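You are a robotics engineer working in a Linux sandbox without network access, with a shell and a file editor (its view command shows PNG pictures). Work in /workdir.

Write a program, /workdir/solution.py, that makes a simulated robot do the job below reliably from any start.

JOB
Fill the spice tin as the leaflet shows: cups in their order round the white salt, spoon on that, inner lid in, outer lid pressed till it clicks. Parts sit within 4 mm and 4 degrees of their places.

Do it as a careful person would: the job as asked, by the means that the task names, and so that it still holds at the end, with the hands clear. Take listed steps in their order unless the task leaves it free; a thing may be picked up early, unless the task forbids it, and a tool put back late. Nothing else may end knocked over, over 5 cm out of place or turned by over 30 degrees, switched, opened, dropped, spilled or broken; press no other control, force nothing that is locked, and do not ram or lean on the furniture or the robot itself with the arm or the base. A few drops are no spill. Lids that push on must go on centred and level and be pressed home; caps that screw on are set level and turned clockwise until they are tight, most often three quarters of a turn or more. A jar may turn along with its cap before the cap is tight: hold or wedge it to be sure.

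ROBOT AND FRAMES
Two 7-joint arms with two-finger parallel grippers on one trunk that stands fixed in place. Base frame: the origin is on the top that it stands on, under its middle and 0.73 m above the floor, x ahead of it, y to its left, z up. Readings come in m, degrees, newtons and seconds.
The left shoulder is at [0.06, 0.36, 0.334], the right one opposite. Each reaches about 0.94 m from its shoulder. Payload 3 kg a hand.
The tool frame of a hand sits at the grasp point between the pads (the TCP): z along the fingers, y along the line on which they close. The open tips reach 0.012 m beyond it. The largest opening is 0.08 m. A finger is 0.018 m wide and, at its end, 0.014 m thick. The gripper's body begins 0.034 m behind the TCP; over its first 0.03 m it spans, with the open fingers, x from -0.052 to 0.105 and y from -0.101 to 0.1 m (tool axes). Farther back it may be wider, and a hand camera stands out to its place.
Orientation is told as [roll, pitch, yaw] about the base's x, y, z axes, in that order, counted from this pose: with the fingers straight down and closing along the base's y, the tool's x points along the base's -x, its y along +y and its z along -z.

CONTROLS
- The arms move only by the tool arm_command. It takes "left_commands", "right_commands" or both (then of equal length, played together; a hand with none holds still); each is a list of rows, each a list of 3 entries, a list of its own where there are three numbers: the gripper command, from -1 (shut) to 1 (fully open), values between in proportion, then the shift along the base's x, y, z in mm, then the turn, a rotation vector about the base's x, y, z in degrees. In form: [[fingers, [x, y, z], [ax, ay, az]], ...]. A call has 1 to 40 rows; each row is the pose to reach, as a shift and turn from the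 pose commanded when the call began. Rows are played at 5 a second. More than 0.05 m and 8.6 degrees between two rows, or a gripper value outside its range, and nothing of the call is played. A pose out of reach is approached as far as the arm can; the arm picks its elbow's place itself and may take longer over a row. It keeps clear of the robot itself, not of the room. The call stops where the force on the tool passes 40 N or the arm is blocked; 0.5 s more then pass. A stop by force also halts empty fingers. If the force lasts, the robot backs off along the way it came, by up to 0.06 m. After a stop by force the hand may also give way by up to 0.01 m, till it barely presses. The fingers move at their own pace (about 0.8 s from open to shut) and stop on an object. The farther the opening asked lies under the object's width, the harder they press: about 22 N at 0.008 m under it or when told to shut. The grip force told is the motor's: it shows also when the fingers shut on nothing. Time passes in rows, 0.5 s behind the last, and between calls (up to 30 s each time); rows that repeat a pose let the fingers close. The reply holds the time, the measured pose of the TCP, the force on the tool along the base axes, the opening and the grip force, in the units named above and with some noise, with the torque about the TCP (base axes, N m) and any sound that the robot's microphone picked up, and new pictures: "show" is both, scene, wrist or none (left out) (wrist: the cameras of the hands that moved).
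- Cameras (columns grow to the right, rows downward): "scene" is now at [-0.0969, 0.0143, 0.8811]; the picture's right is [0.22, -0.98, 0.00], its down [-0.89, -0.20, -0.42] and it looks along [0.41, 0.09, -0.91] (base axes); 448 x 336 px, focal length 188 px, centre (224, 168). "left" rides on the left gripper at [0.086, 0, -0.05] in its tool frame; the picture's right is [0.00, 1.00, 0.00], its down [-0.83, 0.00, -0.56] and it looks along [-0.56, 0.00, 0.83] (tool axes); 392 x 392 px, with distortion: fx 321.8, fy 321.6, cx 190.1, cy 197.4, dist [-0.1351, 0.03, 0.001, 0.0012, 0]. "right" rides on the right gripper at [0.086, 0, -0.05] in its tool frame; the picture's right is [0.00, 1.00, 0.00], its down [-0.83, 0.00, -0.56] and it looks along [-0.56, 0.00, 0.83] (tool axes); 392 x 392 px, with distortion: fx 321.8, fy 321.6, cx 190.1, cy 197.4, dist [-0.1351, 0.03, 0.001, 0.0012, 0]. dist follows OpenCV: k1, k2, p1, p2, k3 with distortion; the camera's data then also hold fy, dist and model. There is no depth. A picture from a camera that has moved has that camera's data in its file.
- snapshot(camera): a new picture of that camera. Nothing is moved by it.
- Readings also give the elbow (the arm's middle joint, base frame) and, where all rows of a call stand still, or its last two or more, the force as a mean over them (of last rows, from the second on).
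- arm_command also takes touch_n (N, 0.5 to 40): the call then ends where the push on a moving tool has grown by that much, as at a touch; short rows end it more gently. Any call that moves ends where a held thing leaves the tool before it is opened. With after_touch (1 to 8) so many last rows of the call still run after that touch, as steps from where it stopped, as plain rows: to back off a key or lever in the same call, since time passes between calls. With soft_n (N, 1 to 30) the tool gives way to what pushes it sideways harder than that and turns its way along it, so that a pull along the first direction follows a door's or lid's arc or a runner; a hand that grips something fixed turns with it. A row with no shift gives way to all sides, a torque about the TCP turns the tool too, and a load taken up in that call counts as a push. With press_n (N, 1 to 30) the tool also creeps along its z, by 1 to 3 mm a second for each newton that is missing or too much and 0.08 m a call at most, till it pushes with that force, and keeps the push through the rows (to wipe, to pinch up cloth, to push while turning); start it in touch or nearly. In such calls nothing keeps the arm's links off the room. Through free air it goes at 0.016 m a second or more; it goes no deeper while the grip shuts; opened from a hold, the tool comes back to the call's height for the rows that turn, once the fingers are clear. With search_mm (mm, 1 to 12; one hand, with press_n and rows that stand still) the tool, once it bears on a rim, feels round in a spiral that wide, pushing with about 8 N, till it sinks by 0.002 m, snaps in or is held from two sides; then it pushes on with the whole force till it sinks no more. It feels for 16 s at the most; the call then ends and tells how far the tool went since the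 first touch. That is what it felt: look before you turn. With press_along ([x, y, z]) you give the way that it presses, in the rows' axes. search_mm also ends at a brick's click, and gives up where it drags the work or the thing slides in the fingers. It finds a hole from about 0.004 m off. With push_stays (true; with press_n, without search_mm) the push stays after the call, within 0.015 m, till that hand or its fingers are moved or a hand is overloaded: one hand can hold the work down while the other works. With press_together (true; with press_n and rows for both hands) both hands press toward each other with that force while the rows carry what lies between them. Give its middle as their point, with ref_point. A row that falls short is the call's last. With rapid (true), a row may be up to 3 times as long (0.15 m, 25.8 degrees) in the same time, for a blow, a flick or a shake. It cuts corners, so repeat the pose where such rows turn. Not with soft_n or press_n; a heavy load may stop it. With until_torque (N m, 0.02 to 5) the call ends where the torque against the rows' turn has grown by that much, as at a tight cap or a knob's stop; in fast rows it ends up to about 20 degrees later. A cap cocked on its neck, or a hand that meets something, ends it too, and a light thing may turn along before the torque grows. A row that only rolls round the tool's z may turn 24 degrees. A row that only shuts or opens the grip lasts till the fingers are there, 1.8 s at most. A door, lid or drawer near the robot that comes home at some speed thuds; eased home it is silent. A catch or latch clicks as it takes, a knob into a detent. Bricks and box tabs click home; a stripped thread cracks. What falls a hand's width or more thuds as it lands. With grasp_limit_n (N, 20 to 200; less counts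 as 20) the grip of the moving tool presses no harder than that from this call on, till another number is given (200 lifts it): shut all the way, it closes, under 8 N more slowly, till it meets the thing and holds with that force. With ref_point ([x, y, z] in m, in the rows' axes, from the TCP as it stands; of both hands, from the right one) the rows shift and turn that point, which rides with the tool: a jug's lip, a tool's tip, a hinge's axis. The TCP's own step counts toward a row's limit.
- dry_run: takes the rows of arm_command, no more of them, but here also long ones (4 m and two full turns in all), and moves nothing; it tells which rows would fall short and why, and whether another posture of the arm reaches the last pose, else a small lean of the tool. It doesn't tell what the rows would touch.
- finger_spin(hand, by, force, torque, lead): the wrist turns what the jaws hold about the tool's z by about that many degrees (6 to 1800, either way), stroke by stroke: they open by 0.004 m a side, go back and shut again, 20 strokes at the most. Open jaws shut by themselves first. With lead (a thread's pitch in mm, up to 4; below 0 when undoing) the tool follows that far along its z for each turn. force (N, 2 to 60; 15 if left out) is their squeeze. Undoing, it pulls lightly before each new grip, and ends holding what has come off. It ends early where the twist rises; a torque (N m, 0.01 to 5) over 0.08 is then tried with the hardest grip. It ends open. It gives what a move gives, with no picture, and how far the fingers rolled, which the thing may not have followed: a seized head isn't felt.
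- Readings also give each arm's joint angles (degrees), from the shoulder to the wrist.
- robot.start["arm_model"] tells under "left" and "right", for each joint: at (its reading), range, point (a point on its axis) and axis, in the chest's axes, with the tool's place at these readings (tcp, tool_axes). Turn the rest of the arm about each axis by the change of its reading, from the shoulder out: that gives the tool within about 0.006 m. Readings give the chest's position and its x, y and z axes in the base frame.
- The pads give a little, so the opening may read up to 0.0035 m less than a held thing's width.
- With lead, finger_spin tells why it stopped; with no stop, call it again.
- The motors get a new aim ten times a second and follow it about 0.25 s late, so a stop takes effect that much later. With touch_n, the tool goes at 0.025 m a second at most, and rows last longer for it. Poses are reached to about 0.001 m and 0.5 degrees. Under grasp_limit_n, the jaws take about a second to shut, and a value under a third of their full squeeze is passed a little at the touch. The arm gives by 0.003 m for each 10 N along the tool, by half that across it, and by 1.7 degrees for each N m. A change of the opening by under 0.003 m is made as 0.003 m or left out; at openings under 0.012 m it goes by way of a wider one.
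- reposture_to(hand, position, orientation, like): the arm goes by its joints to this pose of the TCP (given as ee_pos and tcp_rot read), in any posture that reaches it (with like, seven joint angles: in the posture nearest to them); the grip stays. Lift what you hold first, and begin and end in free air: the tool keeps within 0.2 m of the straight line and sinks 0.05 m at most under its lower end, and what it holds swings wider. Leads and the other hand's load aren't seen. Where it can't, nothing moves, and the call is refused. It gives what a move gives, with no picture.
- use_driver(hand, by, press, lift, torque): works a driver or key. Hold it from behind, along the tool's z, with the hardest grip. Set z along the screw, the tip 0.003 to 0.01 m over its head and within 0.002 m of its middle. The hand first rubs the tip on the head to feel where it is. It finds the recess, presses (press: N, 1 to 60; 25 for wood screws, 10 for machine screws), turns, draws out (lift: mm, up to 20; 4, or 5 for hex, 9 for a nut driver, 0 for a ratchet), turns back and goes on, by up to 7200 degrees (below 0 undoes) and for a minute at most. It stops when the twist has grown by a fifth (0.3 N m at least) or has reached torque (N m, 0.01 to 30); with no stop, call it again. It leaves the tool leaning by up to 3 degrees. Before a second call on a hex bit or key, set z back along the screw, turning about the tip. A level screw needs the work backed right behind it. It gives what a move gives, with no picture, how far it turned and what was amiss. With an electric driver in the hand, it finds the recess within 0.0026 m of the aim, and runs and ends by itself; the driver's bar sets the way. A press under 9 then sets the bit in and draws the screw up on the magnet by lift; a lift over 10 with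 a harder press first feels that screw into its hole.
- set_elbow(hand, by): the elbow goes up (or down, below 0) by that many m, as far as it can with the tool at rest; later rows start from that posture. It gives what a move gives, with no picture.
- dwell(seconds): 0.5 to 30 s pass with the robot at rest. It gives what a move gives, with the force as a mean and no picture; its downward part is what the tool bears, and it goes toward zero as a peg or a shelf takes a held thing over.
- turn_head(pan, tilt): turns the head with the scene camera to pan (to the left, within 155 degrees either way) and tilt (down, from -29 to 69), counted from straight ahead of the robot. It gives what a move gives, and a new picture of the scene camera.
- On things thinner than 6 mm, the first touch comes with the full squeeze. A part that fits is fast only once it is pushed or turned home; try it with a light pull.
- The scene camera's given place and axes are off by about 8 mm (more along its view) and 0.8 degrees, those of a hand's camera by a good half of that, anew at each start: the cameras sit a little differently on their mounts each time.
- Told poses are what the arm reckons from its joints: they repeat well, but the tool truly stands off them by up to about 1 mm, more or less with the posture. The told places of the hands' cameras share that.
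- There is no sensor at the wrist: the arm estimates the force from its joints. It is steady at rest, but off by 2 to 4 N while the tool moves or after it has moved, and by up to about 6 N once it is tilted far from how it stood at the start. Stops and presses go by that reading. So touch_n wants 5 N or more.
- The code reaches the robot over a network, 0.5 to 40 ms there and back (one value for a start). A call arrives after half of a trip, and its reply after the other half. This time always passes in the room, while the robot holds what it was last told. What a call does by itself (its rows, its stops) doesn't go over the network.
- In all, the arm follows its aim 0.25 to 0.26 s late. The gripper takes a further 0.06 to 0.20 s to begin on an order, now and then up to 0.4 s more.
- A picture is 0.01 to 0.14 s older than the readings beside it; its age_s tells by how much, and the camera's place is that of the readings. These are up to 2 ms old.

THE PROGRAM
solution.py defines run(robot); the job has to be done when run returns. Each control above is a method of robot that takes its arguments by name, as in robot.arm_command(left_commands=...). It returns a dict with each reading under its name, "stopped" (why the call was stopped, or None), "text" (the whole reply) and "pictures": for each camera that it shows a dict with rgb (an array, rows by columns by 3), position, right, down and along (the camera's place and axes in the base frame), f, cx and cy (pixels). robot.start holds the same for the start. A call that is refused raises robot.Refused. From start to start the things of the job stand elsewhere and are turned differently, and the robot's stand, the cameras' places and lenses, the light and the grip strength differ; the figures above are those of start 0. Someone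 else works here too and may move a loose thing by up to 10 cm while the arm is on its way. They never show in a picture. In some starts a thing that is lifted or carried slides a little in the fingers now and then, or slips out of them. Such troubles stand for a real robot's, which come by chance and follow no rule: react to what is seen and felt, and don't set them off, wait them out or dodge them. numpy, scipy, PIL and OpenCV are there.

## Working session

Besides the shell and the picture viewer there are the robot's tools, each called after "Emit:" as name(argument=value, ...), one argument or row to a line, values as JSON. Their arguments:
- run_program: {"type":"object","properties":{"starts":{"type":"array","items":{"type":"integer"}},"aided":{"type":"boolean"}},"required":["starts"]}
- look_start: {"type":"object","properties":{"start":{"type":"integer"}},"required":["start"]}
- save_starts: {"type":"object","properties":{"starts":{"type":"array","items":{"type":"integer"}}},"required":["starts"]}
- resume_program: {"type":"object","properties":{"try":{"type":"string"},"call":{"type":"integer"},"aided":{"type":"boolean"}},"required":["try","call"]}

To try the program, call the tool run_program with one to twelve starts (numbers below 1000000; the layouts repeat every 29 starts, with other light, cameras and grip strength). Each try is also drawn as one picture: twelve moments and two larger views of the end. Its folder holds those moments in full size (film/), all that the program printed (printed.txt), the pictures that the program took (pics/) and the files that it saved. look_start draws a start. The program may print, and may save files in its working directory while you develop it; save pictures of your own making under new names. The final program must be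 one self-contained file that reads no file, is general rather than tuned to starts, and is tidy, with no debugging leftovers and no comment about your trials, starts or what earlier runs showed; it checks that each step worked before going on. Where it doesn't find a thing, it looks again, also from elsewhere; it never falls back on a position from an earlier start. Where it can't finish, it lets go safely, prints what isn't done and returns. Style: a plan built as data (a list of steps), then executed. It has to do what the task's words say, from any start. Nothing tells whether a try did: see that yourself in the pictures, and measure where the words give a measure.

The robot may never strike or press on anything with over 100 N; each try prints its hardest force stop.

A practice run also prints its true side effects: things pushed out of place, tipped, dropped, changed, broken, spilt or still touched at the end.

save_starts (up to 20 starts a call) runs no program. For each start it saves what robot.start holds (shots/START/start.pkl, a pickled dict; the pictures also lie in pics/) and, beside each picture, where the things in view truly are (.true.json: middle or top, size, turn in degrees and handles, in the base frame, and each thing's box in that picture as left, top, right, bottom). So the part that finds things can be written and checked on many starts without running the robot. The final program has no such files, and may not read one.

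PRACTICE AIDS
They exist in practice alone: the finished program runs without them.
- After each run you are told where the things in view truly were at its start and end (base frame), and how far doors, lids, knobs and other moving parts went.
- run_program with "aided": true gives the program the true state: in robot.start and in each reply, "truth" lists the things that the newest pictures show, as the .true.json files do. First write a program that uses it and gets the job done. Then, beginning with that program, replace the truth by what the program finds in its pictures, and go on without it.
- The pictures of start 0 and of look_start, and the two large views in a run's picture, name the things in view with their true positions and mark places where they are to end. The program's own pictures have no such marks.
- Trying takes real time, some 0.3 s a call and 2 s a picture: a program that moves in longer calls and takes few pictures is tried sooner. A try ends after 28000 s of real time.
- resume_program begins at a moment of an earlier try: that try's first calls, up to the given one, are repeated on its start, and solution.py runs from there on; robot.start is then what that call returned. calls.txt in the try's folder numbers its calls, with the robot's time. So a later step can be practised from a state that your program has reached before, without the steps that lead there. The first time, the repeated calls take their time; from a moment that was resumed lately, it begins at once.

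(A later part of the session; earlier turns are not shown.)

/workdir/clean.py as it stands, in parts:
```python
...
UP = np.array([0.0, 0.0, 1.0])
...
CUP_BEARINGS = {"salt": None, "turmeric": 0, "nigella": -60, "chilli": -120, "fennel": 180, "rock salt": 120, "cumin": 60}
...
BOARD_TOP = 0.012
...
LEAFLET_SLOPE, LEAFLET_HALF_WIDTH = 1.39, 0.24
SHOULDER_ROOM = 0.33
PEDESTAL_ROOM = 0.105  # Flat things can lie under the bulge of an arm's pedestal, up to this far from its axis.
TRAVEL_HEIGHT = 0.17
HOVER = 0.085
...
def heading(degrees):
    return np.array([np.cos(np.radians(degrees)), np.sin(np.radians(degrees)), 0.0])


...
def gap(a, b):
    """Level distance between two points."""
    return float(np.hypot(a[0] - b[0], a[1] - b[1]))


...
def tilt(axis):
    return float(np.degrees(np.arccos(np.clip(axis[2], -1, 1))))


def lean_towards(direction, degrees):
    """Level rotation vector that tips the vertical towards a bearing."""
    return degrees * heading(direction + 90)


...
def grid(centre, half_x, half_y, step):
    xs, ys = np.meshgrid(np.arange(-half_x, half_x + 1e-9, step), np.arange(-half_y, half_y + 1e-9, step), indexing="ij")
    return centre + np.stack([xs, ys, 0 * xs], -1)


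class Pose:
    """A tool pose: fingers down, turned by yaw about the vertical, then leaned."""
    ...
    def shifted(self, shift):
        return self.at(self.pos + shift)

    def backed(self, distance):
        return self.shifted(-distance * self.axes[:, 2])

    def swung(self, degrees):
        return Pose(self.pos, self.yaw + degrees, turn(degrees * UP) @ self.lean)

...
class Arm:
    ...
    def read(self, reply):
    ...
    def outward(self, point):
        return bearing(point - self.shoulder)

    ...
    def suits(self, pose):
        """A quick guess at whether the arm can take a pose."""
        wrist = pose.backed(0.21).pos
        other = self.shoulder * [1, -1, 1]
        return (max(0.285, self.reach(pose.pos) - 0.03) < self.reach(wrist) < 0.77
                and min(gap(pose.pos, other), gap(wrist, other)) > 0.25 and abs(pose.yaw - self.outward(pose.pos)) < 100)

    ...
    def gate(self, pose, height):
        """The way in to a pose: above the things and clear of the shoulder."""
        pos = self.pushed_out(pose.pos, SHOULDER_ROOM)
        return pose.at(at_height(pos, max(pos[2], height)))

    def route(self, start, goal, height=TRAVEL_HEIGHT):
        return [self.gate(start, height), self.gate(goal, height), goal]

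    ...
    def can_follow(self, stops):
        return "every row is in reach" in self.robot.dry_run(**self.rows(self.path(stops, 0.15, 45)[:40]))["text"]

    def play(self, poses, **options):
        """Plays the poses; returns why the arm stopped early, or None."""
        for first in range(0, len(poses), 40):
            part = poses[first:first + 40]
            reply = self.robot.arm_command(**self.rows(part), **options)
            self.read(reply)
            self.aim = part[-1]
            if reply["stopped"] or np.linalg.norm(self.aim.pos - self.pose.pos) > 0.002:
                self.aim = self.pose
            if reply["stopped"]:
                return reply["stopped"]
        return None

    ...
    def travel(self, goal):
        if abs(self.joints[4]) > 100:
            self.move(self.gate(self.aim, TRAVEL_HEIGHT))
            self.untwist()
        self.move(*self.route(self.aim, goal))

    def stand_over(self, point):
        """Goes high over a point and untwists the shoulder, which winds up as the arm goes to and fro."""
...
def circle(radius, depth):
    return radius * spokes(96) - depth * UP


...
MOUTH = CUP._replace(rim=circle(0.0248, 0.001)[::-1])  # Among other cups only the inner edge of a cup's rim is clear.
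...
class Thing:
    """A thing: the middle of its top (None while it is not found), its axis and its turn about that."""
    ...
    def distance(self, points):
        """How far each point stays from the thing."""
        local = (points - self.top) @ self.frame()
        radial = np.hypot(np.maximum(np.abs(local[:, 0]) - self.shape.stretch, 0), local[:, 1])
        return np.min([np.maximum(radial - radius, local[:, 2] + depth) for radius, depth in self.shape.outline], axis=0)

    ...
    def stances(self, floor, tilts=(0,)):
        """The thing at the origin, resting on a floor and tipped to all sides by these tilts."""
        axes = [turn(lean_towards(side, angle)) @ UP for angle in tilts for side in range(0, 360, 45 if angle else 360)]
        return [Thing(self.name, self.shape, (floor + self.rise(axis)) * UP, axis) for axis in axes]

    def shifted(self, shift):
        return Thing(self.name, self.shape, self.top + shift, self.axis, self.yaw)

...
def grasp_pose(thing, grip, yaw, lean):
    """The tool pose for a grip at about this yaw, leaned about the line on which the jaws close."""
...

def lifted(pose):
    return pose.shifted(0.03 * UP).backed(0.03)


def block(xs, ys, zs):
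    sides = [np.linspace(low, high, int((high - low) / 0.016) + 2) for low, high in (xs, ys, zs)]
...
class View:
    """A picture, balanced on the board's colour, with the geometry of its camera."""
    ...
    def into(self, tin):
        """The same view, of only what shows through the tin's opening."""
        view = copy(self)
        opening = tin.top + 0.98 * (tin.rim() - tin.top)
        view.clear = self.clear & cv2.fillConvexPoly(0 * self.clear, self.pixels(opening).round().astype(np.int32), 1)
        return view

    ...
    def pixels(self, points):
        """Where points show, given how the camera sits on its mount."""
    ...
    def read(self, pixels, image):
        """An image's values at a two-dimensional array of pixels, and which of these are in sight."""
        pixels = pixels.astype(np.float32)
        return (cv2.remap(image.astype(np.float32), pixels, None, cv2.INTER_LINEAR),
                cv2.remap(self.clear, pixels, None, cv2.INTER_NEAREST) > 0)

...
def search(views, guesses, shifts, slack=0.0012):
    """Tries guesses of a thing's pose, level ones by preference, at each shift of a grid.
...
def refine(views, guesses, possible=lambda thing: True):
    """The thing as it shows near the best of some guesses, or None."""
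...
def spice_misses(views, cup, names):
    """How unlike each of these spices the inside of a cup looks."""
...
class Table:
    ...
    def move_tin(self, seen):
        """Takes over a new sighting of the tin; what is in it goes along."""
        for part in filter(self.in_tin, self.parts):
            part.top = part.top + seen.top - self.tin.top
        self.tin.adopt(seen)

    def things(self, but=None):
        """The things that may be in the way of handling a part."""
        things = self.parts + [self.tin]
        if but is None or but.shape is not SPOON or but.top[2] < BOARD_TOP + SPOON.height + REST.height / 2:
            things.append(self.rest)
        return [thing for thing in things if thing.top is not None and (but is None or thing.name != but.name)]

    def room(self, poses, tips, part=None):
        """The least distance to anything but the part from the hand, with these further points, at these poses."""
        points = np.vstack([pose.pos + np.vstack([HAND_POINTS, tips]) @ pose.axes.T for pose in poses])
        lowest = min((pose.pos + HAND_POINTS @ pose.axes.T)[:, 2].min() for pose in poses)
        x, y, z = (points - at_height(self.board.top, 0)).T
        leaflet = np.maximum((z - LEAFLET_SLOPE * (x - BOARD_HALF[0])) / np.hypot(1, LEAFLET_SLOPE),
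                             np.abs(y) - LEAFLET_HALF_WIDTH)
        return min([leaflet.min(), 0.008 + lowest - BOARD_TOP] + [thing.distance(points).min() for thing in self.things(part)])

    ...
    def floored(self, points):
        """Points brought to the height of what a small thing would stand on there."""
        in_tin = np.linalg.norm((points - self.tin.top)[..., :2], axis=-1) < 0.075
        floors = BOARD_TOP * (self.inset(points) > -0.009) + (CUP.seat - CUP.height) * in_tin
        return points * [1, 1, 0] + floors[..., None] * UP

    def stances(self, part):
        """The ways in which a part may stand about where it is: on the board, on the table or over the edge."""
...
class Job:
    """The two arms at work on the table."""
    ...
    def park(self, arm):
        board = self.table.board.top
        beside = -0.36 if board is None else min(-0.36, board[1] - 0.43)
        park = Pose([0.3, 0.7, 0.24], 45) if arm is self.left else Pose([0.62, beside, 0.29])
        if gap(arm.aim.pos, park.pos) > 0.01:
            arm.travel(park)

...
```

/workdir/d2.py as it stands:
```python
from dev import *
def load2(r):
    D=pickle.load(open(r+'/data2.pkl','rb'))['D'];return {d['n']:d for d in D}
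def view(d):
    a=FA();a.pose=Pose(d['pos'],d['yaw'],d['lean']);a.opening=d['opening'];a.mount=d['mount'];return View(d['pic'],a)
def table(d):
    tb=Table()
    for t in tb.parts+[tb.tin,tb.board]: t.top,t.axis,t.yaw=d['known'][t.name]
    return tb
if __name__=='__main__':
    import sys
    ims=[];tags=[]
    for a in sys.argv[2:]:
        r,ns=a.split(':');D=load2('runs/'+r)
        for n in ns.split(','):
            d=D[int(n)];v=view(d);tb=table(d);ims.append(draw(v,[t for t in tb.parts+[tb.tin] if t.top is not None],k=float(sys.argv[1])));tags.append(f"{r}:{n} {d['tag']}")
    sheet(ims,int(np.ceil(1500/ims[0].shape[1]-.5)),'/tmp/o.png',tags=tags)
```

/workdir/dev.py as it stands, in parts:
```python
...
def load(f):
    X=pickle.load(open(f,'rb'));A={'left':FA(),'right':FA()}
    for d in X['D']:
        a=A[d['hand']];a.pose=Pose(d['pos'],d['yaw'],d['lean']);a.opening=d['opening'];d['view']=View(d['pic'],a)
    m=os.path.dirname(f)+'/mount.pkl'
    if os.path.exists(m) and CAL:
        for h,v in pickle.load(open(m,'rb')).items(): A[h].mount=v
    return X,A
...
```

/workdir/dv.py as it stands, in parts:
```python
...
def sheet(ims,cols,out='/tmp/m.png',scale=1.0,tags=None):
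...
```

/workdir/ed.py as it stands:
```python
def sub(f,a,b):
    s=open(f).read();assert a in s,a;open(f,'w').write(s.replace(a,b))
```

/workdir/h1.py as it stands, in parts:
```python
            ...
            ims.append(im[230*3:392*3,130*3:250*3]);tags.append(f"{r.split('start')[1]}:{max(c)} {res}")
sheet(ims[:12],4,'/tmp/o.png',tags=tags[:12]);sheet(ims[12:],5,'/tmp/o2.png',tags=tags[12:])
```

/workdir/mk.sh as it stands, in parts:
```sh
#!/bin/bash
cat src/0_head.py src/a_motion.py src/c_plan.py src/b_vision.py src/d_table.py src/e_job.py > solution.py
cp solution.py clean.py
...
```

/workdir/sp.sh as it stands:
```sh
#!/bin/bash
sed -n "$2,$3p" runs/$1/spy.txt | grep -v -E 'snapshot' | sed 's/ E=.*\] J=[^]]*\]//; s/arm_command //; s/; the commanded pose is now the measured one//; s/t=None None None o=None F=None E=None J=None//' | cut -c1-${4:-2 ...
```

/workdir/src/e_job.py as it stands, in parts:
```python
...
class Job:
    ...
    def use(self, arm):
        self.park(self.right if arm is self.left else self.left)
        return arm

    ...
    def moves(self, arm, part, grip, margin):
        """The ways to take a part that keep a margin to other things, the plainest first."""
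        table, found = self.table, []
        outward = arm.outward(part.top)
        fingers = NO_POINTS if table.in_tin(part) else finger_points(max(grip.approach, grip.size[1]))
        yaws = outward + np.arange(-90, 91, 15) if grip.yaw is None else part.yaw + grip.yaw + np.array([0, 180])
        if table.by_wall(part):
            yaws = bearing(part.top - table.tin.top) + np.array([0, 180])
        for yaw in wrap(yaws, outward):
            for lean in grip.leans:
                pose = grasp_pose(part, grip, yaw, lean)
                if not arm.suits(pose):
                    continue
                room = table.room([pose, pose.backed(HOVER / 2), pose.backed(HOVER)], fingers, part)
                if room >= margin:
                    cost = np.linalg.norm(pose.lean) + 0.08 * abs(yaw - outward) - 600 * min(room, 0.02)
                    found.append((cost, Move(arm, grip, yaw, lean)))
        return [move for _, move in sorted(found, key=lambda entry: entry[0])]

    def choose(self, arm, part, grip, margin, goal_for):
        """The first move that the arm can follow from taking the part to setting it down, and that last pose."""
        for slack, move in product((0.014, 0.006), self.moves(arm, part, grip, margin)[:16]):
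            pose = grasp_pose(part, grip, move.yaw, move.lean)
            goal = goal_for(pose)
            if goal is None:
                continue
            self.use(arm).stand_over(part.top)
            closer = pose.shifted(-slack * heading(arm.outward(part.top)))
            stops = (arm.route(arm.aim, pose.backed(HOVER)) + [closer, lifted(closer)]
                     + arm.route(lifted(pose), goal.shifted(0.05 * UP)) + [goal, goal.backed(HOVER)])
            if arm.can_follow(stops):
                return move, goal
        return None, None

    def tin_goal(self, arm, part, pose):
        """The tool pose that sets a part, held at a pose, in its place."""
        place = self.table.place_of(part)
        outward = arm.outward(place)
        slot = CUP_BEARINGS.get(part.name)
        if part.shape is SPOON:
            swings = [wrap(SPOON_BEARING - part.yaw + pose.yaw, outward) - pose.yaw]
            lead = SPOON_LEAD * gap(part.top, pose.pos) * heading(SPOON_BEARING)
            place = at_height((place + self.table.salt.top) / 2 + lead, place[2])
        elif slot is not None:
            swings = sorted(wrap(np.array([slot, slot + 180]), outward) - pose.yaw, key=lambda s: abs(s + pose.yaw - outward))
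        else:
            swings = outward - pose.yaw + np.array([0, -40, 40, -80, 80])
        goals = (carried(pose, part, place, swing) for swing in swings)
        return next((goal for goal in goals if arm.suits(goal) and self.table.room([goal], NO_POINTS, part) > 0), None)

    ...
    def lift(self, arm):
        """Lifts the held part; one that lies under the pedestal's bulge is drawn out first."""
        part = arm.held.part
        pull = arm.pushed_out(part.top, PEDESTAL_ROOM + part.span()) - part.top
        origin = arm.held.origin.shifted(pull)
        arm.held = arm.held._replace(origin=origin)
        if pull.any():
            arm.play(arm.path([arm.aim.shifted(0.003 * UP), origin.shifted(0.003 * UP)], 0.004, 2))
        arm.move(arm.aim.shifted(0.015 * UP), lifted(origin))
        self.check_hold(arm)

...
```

```bash
cd /workdir && tail -22 runs/048_start82/log.txt | cut -c1-160; ./sp.sh 048_start82 732 756 200; cat > x1.py <<'E'

def run(robot):
    job=Job(robot);job.table.board.top=np.array([0.35,-0.12,0.012])
    for name in ('left','right'):
        arm=getattr(job,name);other=job.right if arm is job.left else job.left;sg=-1 if name=='left' else 1
        for parkname in ('now','wide'):
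            if parkname=='now': job.park(other)
            elif other is job.right: other.travel(Pose([0.3,-0.7,0.24],-45))
            else: continue
            for b in (25,45,65):
                line=[]
                for d in (0.24,0.22,0.20,0.18):
                    p=other.shoulder*[1,1,0]+d*heading(-sg*b)+0.055*UP
                    if d==0.24: arm.stand_over(p)
                    ok=''
                    for yaw in (-120,-90,-60,-30,0):
                        g=Pose(p,-sg*yaw)
                        ok+='#' if arm.can_follow(arm.route(arm.aim,g)) else '.'
                    line.append(f"{d}:{ok}")
                print(name,parkname,b,*line)
E
cat clean.py x1.py > solution.py
```

```text
695     outer lid [231.3, -497.0, 46.3] t6@-116
695 TROUBLE the chilli is out of reach
695 SURVEY
733   tin left [253.2, -132.7, 82.0] t0@0 [ 3.7 -3.3 -2.3 -0.3 -1.1  1. ]
736     board [351.1, -121.1, 12.0] t0@0
736     tin [253.2, -132.7, 82.0] t0@0
736     salt [252.3, -131.2, 60.5] t18@-68
736     turmeric [307.9, -132.8, 54.0] t0@0
736     nigella [280.0, -179.9, 54.0] t0@0
736     chilli [473.4, 32.8, 50.0] t0@0
736     fennel [195.8, -132.4, 54.0] t0@0
736     rock salt [225.9, -82.2, 54.0] t0@0
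736     cumin [281.4, -84.1, 54.0] t0@0
736     spoon [252.5, 205.8, 22.0] t0@0 yaw 89.5
736     inner lid [437.4, -333.6, 33.0] t0@0
736     outer lid [224.5, -496.9, 46.8] t6@-112
738 TAKE salt left yaw -69 lean 0 size (0.017, 0.021)
740   sight salt [253.8, -133.2, 59.7] t15@-74 [ 1.6 -2.  -0.8]
742   sight salt [253.1, -132.0, 57.7] t9@-57 [-0.7  1.3 -2. ]
749   down 7.0 o 0.0195
754   sight salt [211.1, 36.5, 50.0] t0@0 [ 3.1 -3.5  0. ]
756 cpu 5273
732 left {} t=1417.4 [0.2535, -0.1091, 0.2024] [0.3, -0.1, 1.6] o=0.0799 F=[1.1, 0.0, 0.2] 
734 dry_run left {}  every row is in reach
735 left {} t=1423.0 [0.2657, -0.1655, 0.1927] [0.0, 34.0, -68.7] o=0.0799 F=[0.3, -1.1, -0.3] 
737 left {} t=1455.1 [0.2516, -0.1307, 0.2012] [0.3, 0.1, -68.6] o=0.0799 F=[0.3, 1.0, 1.0] 
738 dry_run left {}  every row is in reach
739 left {} t=1457.5 [0.2618, -0.1557, 0.1423] [0.3, 18.3, -68.6] o=0.0 F=[-0.4, 1.5, 1.1] 
741 left {'touch_n': 6} t=1460.0 [0.2566, -0.1436, 0.1] [1.4, 14.8, -68.8] o=0.0 F=[0.2, -1.5, 1.1] 
743 left {'touch_n': 6} t=1465.0 [0.2527, -0.1316, 0.059] [-1.7, 8.6, -69.1] o=0.0 F=[-0.4, 0.2, 0.8] 
744 left {} t=1466.6 [0.2528, -0.1316, 0.059] [-1.7, 8.6, -69.1] o=0.0193 F=[-0.1, -0.2, 0.8] 
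745 left {} t=1467.3 [0.2528, -0.1316, 0.059] [-1.7, 8.6, -69.1] o=0.0193 F=[-0.1, -0.1, 0.8] 
746 left {} t=1468.6 [0.2553, -0.1356, 0.1177] [-1.7, 8.6, -69.1] o=0.0193 F=[0.1, -0.1, -0.3] 
747 left {} t=1471.9 [0.2081, 0.0396, 0.0821] [0.4, 0.0, -65.1] o=0.0195 F=[-1.5, -0.7, -0.5] 
748 left {'touch_n': 6} t=1475.2 [0.208, 0.0404, 0.0582] [0.4, 0.0, -65.1] o=0.0195 F=[1.3, -0.3, 1.6] stopped in row 13 (left hand): the force on the tool changed by as much as was asked; the command
749 left {'touch_n': 6} t=1476.3 [0.2081, 0.0403, 0.0582] [0.4, 0.1, -65.1] o=0.0195 F=[1.2, -0.1, 1.7] stopped in row 3 (left hand): the force on the tool changed by as much as was asked; the command
750 left {} t=1477.8 [0.208, 0.0403, 0.0582] [0.4, 0.1, -65.1] o=0.0127 F=[1.1, -0.3, 1.3] 
751 left {} t=1478.6 [0.2081, 0.0403, 0.0582] [0.4, 0.1, -65.1] o=0.0127 F=[1.1, -0.3, 1.1] 
752 left {} t=1479.9 [0.2079, 0.0401, 0.0704] [0.4, 0.1, -65.1] o=0.0127 F=[-0.7, -0.6, 0.0] 
753 left {} t=1481.1 [0.2074, 0.04, 0.1428] [0.4, 0.1, -65.1] o=0.0127 F=[-0.7, -0.3, 0.9] 
755 left {} t=1489.7 [0.2999, 0.7, 0.2395] [0.0, 0.0, 44.9] o=0.0127 F=[0.4, -0.6, 1.6] 
756 left {} t=1490.4 [0.2999, 0.6998, 0.2395] [0.1, -0.1, 44.9] o=0.0127 F=[0.3, -0.5, 1.6] 
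```

Emit:
run_program(
  starts=[82],
  aided=true,
)

```text
start 82: the program crashed; ended at 15 s after 66 calls; force stops 1, the hardest at 40 N; side effects: none; picture: runs/049_start82/film.png
truly, at the start (base frame, m): spice tin middle [0.346, -0.12, 0.047], turned -90.0 degrees; salt cup middle [0.418, 0.223, 0.031], turned 66.0 degrees; turmeric cup middle [0.174, 0.005, 0.031], turned -10.0 degrees; nigella cup middle [0.341, 0.2, 0.031], turned -90.0 degrees; chilli cup middle [0.473, 0.036, 0.031], turned 132.0 degrees; fennel cup middle [0.21, 0.117, 0.031], turned -1.0 degrees; rock salt cup middle [0.453, 0.121, 0.031], turned -22.0 degrees; cumin cup middle [0.168, 0.188, 0.031], turned -8.0 degrees; inner lid middle [0.439, -0.331, 0.023], turned 92.0 degrees; glass-topped lid middle [0.229, -0.496, 0.028], turned 9.0 degrees; spice tin leaflet middle [0.646, -0.12, 0.133], turned -90.0 degrees
truly, at the end (base frame, m): chilli cup middle [0.473, 0.036, 0.031], turned 132.0 degrees; cumin cup middle [0.168, 0.188, 0.031], turned -8.0 degrees; inner lid middle [0.439, -0.331, 0.023], turned 92.0 degrees; glass-topped lid middle [0.229, -0.496, 0.028], turned 9.0 degrees; teal styling board middle [0.351, -0.12, 0.006], turned -90.0 degrees
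left now 25 0.24:##### 0.22:##### 0.2:##.#. 0.18:#....
left now 45 0.24:##### 0.22:##### 0.2:##..# 0.18:##..#
left now 65 0.24:##### 0.22:##### 0.2:###.. 0.18:.....
Traceback (most recent call last):
  File "solution.py", line 1279, in run
    elif other is job.right: other.travel(Pose([0.3,-0.7,0.24],-45))
                             ~~~~~~~~~~~~^^^^^^^^^^^^^^^^^^^^^^^^^^^
  File "solution.py", line 255, in travel
    self.move(*self.route(self.aim, goal))
    ~~~~~~~~~^^^^^^^^^^^^^^^^^^^^^^^^^^^^^
  File "solution.py", line 240, in move
    raise Trouble(f"the {self.name} arm did not get through: {why or 'the pose is out of reach'}")
<run_path>.Trouble: the right arm did not get through: stopped in row 11 (right hand): the force on the tool passed its limit at 40 N (the readings are from after the stop); the commanded pose is now the measured one
```

View /workdir/runs/049_start82/film.png

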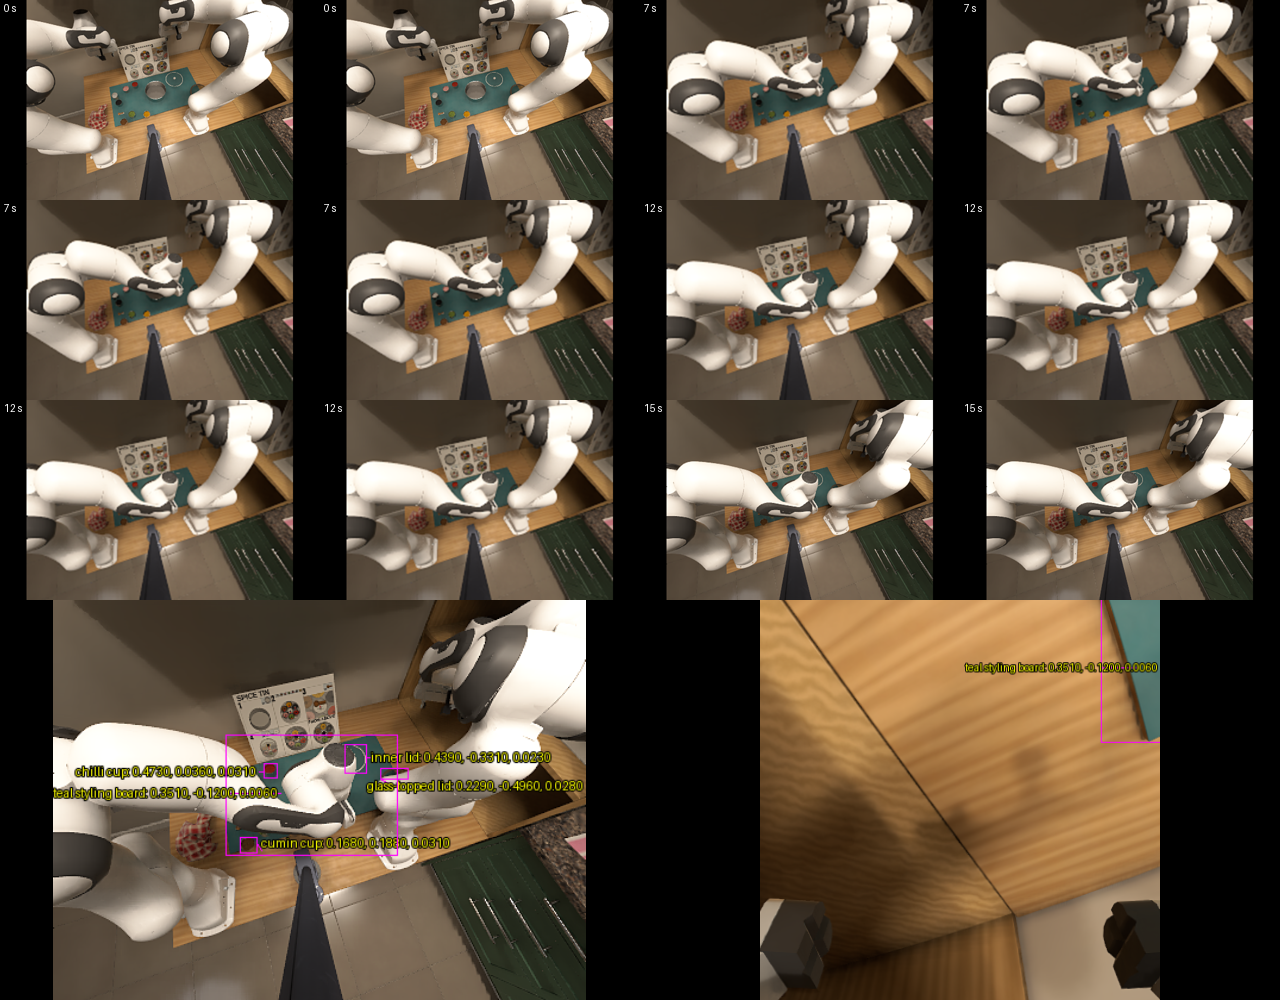

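```bash
cd /workdir && cat > x1.py <<'E'

import pickle
def run(robot):
    job=Job(robot);job.table.board.top=np.array([0.35,-0.12,0.012])
    job.park(job.left);out=[]
    for p,yaw in (((0.5,-0.5,0.25),30),((0.36,-0.5,0.25),30)):
        job.right.travel(Pose(p,yaw,lean_towards(90,15)))
        out.append(robot.snapshot(camera='right')['pictures']['right'])
    pickle.dump(out,open('wall.pkl','wb'))
    arm,other,sg=job.right,job.left,1
    for b in (25,45,65):
        line=[]
        for d in (0.24,0.22,0.20,0.18):
            p=other.shoulder*[1,1,0]+d*heading(-sg*b)+0.055*UP
            if d==0.24: arm.stand_over(p)
            ok=''
            for yaw in (-120,-90,-60,-30,0):
                g=Pose(p,-sg*yaw)
                ok+='#' if arm.can_follow(arm.route(arm.aim,g)) else '.'
            line.append(f"{d}:{ok}")
        print(b,*line)
E
cat clean.py x1.py > solution.py
```

```text
(no output)
```

Emit:
run_program(
  starts=[82],
  aided=true,
)

```text
start 82: the program ran to its end; ended at 22 s after 69 calls; force stops 0; side effects: none; picture: runs/050_start82/film.png
truly, at the start (base frame, m): spice tin middle [0.346, -0.12, 0.047], turned -90.0 degrees; salt cup middle [0.418, 0.223, 0.031], turned 66.0 degrees; turmeric cup middle [0.174, 0.005, 0.031], turned -10.0 degrees; nigella cup middle [0.341, 0.2, 0.031], turned -90.0 degrees; chilli cup middle [0.473, 0.036, 0.031], turned 132.0 degrees; fennel cup middle [0.21, 0.117, 0.031], turned -1.0 degrees; rock salt cup middle [0.453, 0.121, 0.031], turned -22.0 degrees; cumin cup middle [0.168, 0.188, 0.031], turned -8.0 degrees; inner lid middle [0.439, -0.331, 0.023], turned 92.0 degrees; glass-topped lid middle [0.229, -0.496, 0.028], turned 9.0 degrees; spice tin leaflet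 middle [0.646, -0.12, 0.133], turned -90.0 degrees
truly, at the end (base frame, m): salt cup middle [0.418, 0.223, 0.031], turned 66.0 degrees; nigella cup middle [0.341, 0.2, 0.031], turned -90.0 degrees; chilli cup middle [0.473, 0.036, 0.031], turned 132.0 degrees; fennel cup middle [0.21, 0.117, 0.031], turned -1.0 degrees; cumin cup middle [0.168, 0.188, 0.031], turned -8.0 degrees; spice spoon middle [0.251, 0.205, 0.025], turned -90.0 degrees; glass-topped lid middle [0.229, -0.496, 0.028], turned 9.0 degrees; spoon rest middle [0.251, 0.205, 0.016], turned -90.0 degrees; red towel middle [0.271, 0.378, 0.025], its own corners [[0.364, 0.306, 0.001], [0.257, 0.398, 0.001], [0.221, 0.312, 0.001], [0.352, 0.422, 0.001]], 21% lying open; teal styling board middle [0.351, -0.12, 0.006], turned -90.0 degrees
25 0.24:##### 0.22:##### 0.2:##.#. 0.18:#....
45 0.24:##### 0.22:##### 0.2:##..# 0.18:.....
65 0.24:##### 0.22:##### 0.2:###.. 0.18:.....
```

```bash
cd /workdir && cat > w1.py <<'E'
from dev import *
P=pickle.load(open('runs/050_start82/wall.pkl','rb'));ims=[]
for p in P:
    v=View(p);im=cv2.resize(p['rgb'],None,fx=2,fy=2)
    for y in (-0.51,-0.6,-0.65,-0.7,-0.75,-0.8):
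        pts=np.array([[x,y,0] for x in np.arange(0.05,0.75,0.02)]);px=(v.pixels(pts)+.5)*2
        for q in px: cv2.circle(im,tuple(q.astype(int)),1,(255,0,255),-1)
        q=px[np.abs(px[:,1]-300).argmin()];cv2.putText(im,str(y),tuple(q.astype(int)),0,.45,(255,255,0))
    ims.append(im)
cv2.imwrite('/tmp/o.png',np.hstack(ims)[...,::-1])
E
python3 w1.py
```

```text
(no output)
```

View /tmp/o.png

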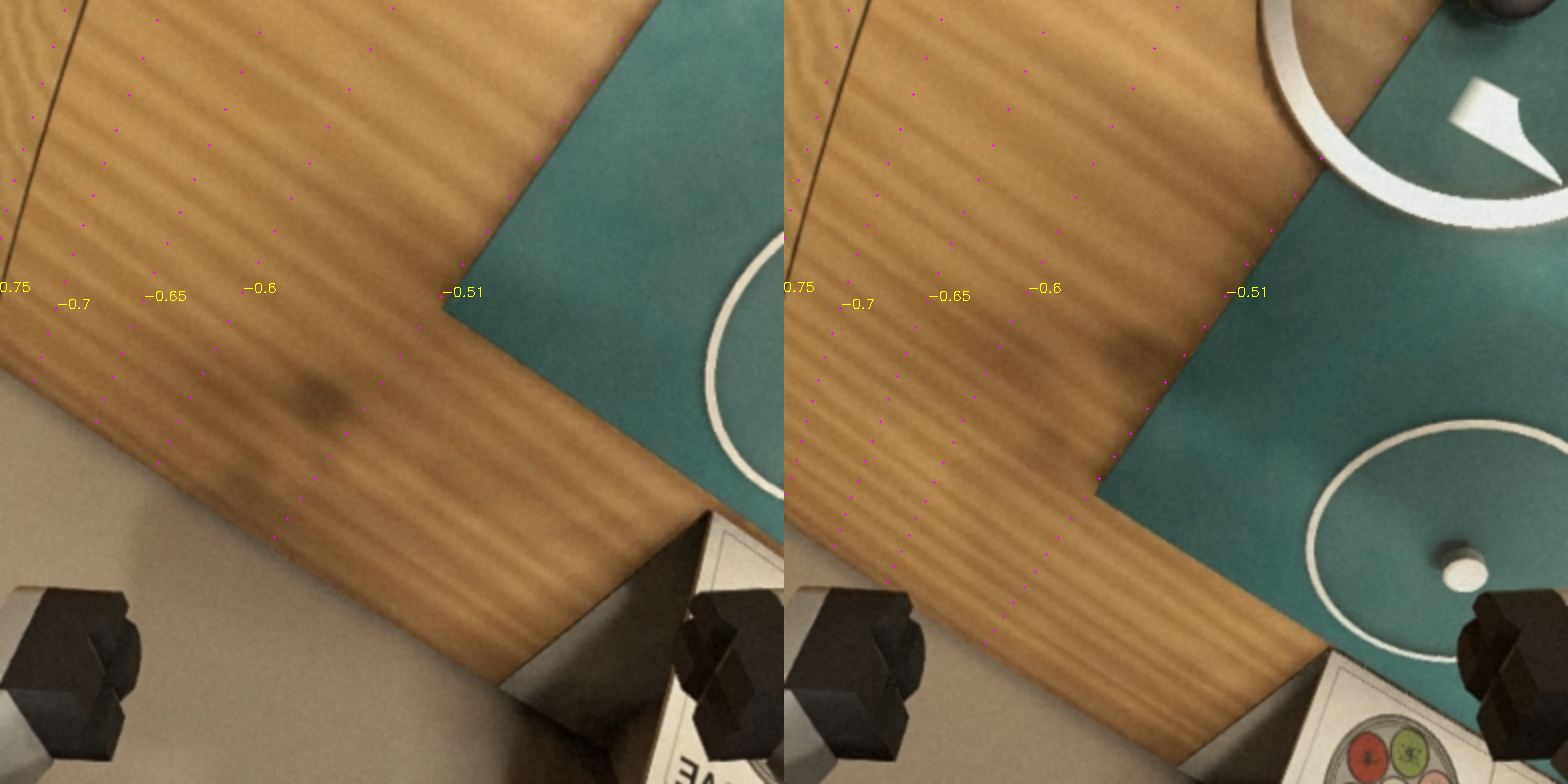

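```bash
cd /workdir && python3 - <<'E'
from ed import sub
f='src/e_job.py'
a=open(f).read();i=a.index('    def choose(self');j=a.index('    def tin_goal(')
a=a[:i]+'''    def choose(self, arm, part, grip, margin, goal_for):
        """The first move that the arm can make, with reach to spare if that can be, and the pose that it ends in."""
        choice = None, None
        for move in self.moves(arm, part, grip, margin)[:16]:
            pose = grasp_pose(part, *move[1:])
            goal = goal_for(pose)
            if goal is None:
                continue
            self.use(arm).stand_over(part.top)
            if arm.can_carry(pose, goal, 0.014):
                return move, goal
            if choice[0] is None and arm.can_carry(pose, goal, 0.006):
                choice = move, goal
        return choice

'''+a[j:]
open(f,'w').write(a)
sub(f,'''                room = table.room([pose, pose.backed(HOVER / 2), pose.backed(HOVER)], fingers, part)
''','''                hover = pose.backed(HOVER)
                room = table.room([pose, pose.backed(HOVER / 2), hover, arm.gate(hover, TRAVEL_HEIGHT)], fingers, part)
''')
f='src/a_motion.py'
sub(f,'''    def play(self, poses''','''    def can_carry(self, pose, goal, spare):
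        """Whether the arm can take a thing at a pose, also if it lay by so much nearer, and set it down at a goal."""
        nearer = pose.shifted(-spare * heading(self.outward(pose.pos)))
        return self.can_follow([*self.route(self.aim, pose.backed(HOVER)), nearer, nearer.lifted(),
                                *self.route(pose.lifted(), goal.shifted(0.05 * UP)), goal, goal.backed(HOVER)])

    def play(self, poses''')
sub(f,'''    def swung(self''','''    def lifted(self):
        return self.shifted(0.03 * UP).backed(0.03)

    def swung(self''')
sub(f,'gap(wrist, other)) > 0.25','gap(wrist, other)) > 0.213')
sub('src/c_plan.py','''def lifted(pose):
    return pose.shifted(0.03 * UP).backed(0.03)


''','')
a=open('src/e_job.py').read().replace('lifted(origin)','origin.lifted()');open('src/e_job.py','w').write(a)
sub('src/0_head.py','''SHOULDER_ROOM = 0.33
''','''SIDE_WALL = 0.6  # How far the shelf's side stands to the right of the board's middle, at the least.
SHOULDER_ROOM = 0.33
''')
sub('src/d_table.py','''        return min([leaflet.min(), 0.008 + lowest - BOARD_TOP] + [thing.distance(points).min() for thing in self.things(part)])''','''        fixed = [leaflet.min(), SIDE_WALL + y.min(), 0.008 + lowest - BOARD_TOP]
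        return min(fixed + [thing.distance(points).min() for thing in self.things(part)])''')
E
./mk.sh dbg.py; grep -n "lifted" clean.py; grep -B5 -A16 "TROUBLE" runs/048_start81/log.txt | cut -c1-200; grep -B5 -A3 "^273" runs/048_start84/log.txt | cut -c1-220; for s in 78 79 80 81 83 84 85 86 87 88 89; do echo $s $(grep -o "slide.*\|TRIM\|spoo\[.*" runs/048_start$s/log.txt) $(tail -1 runs/048_start$s/log.txt); done;  python3 d2.py 1.9 048_start81:165,175
```

```text
137:    def lifted(self):
228:        return self.can_follow([*self.route(self.aim, pose.backed(HOVER)), nearer, nearer.lifted(),
229:                                *self.route(pose.lifted(), goal.shifted(0.05 * UP)), goal, goal.backed(HOVER)])
1077:        arm.move(arm.aim.shifted(0.015 * UP), origin.lifted())
1226:                        arm.move(*arm.route(arm.aim, origin.lifted()))
153   inspect salt[-0.8  0.6] turm[-0.8  0.3] nige[-0.7  0.6]
155 TAKE chilli left yaw -78 lean 0 size (0.017, 0.021)
157   sight chilli [389.4, 143.8, 50.0] t0@0 [ 1.1 -1.4  0. ]
159   sight chilli [388.7, 143.6, 50.0] t0@0 [-0.6 -0.2  0. ]
168   down 0.3 o 0.0189
175 TROUBLE the chilli is not to be seen in the tin
175 SURVEY
212   tin left [332.7, 3.4, 82.0] t0@0 [ 1.2  4.4  5.1  0.5  0.4 -0.2]
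215     board [350.6, -17.5, 12.0] t0@0
215     tin [332.7, 3.4, 82.0] t0@0
215     salt [332.5, 4.7, 54.0] t0@0
215     turmeric [388.5, 4.4, 54.0] t0@0
215     nigella [360.6, -44.3, 54.0] t0@0
215     chilli [303.9, -43.5, 54.0] t0@0
215     fennel [164.4, 2.5, 50.0] t0@0
215     rock salt [377.8, 338.6, 50.0] t0@0
215     cumin [333.6, 247.7, 50.0] t0@0
215     spoon [250.7, 306.6, 30.0] t0@0 yaw 90.1
215     inner lid [443.8, -210.6, 33.0] t0@0
215     outer lid [235.5, -224.6, 49.0] t0@0
217 TAKE fennel left yaw -29 lean 0 size (0.017, 0.021)
219   sight fennel [164.9, -0.8, 50.0] t0@0 [ 0.5 -3.3  0. ]
246   sight spoon [398.8, 294.1, 22.0] t0@0 yaw 79.8 [-0.3 -0.4  0. ]
252   slide -2.5
255   down 0.1 o 0.0071
262   inspect salt[ 0.1 -0.9] turm[ 0.2 -0.2] NOT DONE nige[0.  1.1] chil[0.8 0.6] fenn[0.3 0.6] rock[0.7 0.4] cumi[0.3 0.7] spoo[1.  2.1]89.8
264 TAKE turmeric left yaw 0 lean 0 size (0.017, 0.021)
273   down 3.0 o 0.0191
278   sight turmeric [430.2, 159.0, 50.0] t0@0 [-0.3 -1.2  0. ]
280 TAKE turmeric left yaw 16 lean 0 size (0.017, 0.021)
282   sight turmeric [429.9, 159.2, 50.0] t0@0 [-0.2  0.2  0. ]
78 slide -1.5 spoo[0.6 2.7]90.0 413 cpu 72
79 slide 2.5 spoo[-0.1 3.1]88.1 NOT DONE TRIM spoo[1.2 1.7]90.6 394 cpu 46
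80 slide 1.0 spoo[0.3 2.4]89.8 455 cpu 70
81 slide -1.0 spoo[-1.9 5.1]85.7 NOT DONE TRIM spoo[-1.5 2.9]91.9 NOT DONE TRIM spoo[-0.6 3.1]90.3 427 cpu 70
83 slide 1.0 spoo[-0.9 1.9]89.7 364 cpu 40
84 slide -2.5 spoo[1. 2.1]89.8 spoo[1. 2.1]89.8 370 cpu 40
85 slide -1.5 spoo[-1.2 0.9]87.6 348 cpu 40
86 slide -1.0 spoo[0. 1.]89.7 355 cpu 43
87 slide 0.5 spoo[-1.9 0.2]89.5 367 cpu 40
88 slide 1.0 spoo[1.6 0.3]89.4 342 cpu 40
89 slide -1.0 spoo[0.7 2.6]89.9 325 cpu 40
```

```bash
cd /workdir && cat > h6.py <<'E'
from d2 import *
ims=[];tags=[]
for r,n in (('048_start81',175),('048_start84',262),('048_start82',736)):
    d=load2('runs/'+r)[n];v=view(d);tb=table(d)
    seen=refine([v],[tb.tin]);tb.move_tin(seen);vi=v.into(seen)
    print(r)
    for sc,c in search([vi],tb.salt.stances(0,(0,22)),tb.floored(grid(tb.tin.top,0.065,0.065,0.002)))[:10]:
        m=spice_misses([vi],c,list(CUP_BEARINGS));print('  ',round(sc,2),1000*(c.top-seen.top),round(tilt(c.axis)),list(CUP_BEARINGS)[m.argmin()],m.min().round(3))
    print('  mouth')
    for sc,c in search([vi],Thing('c',MOUTH).stances(0,(0,22)),tb.floored(grid(tb.tin.top,0.065,0.065,0.002)))[:10]:
        m=spice_misses([vi],c,list(CUP_BEARINGS));print('  ',round(sc,2),1000*(c.top-seen.top),round(tilt(c.axis)),list(CUP_BEARINGS)[m.argmin()],m.min().round(3))
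    ims.append(cv2.resize(np.clip(v.rgb,0,255).astype('u1')[60:360,50:340],None,fx=2,fy=2));tags.append(r)
sheet(ims,3,'/tmp/o.png',tags=tags)
E
python3 h6.py
```

```text
048_start81
   0.88 [-29. -47. -28.] 0 chilli 0.065
   0.87 [ 29. -49. -28.] 0 nigella 0.006
   0.81 [ 55.   1. -28.] 0 turmeric 0.029
   0.74 [  1.   1. -28.] 0 salt 0.007
   0.34 [ -9.    49.   -20.65] 22 salt 0.034
   0.33 [-45.     3.   -20.65] 22 salt 0.034
   0.26 [ 23.    43.   -20.65] 22 salt 0.008
   0.24 [-41.    17.   -20.65] 22 salt 0.034
   0.24 [-37.    29.   -20.65] 22 salt 0.034
   0.21 [ 57.    51.   -24.65] 22 salt 0.037
  mouth
   0.95 [-29. -47. -28.] 0 chilli 0.065
   0.93 [ 29. -49. -28.] 0 nigella 0.007
   0.87 [ 55.   1. -28.] 0 turmeric 0.026
   0.81 [  1.   1. -28.] 0 salt 0.008
   0.36 [ -7.  49. -28.] 0 salt 0.034
   0.35 [  7.  49. -28.] 0 salt 0.02
   0.35 [-45.    -1.   -20.65] 22 salt 0.034
   0.27 [-39.    25.   -20.65] 22 salt 0.034
   0.26 [ 25.  43. -28.] 0 salt 0.012
   0.2 [ 53.  49. -28.] 0 salt 0.037
048_start84
   0.89 [-27. -49. -28.] 0 chilli 0.011
   0.87 [-57.   1. -28.] 0 fennel 0.011
   0.83 [ 29. -49. -28.] 0 nigella 0.013
   0.83 [-27.  49. -28.] 0 rock salt 0.011
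   0.76 [  1.  -1. -28.] 0 salt 0.014
   0.74 [ 29.  49. -28.] 0 cumin 0.018
   0.69 [ 55.    -1.   -20.65] 22 turmeric 0.014
   0.23 [-47.  51. -28.] 0 rock salt 0.019
   0.19 [-31.  -1. -28.] 0 fennel 0.052
   0.17 [ 53. -49. -28.] 0 nigella 0.022
  mouth
   0.95 [-27. -47. -28.] 0 chilli 0.013
   0.93 [ 29. -49. -28.] 0 nigella 0.018
   0.92 [-55.   1. -28.] 0 fennel 0.011
   0.86 [-27.  49. -28.] 0 rock salt 0.009
   0.86 [ 57.   1. -28.] 0 turmeric 0.017
   0.85 [  1.  -1. -28.] 0 salt 0.015
   0.83 [ 29.  49. -28.] 0 cumin 0.017
   0.18 [-51.  49. -28.] 0 rock salt 0.021
   0.18 [-29.   1. -28.] 0 salt 0.034
   0.17 [ 55.  47. -28.] 0 rock salt 0.051
048_start82
   0.84 [ 27. -47. -28.] 0 nigella 0.025
   0.81 [-57.   1. -28.] 0 fennel 0.024
   0.8 [ 57.   1. -28.] 0 turmeric 0.013
   0.79 [-27.  51. -28.] 0 rock salt 0.007
   0.75 [ 29.  49. -28.] 0 cumin 0.008
   0.74 [  1.   3. -28.] 0 salt 0.011
   0.43 [-25.   -39.   -20.65] 22 salt 0.04
   0.27 [-39.   -31.   -20.65] 22 salt 0.045
   0.25 [-45. -51. -28.] 0 salt 0.028
   0.19 [-61.   -47.   -24.65] 22 salt 0.029
  mouth
   0.94 [ 27. -47. -28.] 0 nigella 0.028
   0.91 [ 55.   1. -28.] 0 turmeric 0.012
   0.88 [-55.   1. -28.] 0 fennel 0.025
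   0.87 [ 29.  49. -28.] 0 cumin 0.008
   0.84 [ -1.   1. -28.] 0 salt 0.01
   0.83 [-25.  51. -28.] 0 rock salt 0.006
   0.43 [-23. -41. -28.] 0 salt 0.029
   0.29 [  7. -47. -28.] 0 nigella 0.036
   0.23 [-63.   -47.   -24.65] 22 salt 0.03
   0.2 [ 51.  49. -28.] 0 rock salt 0.044
```

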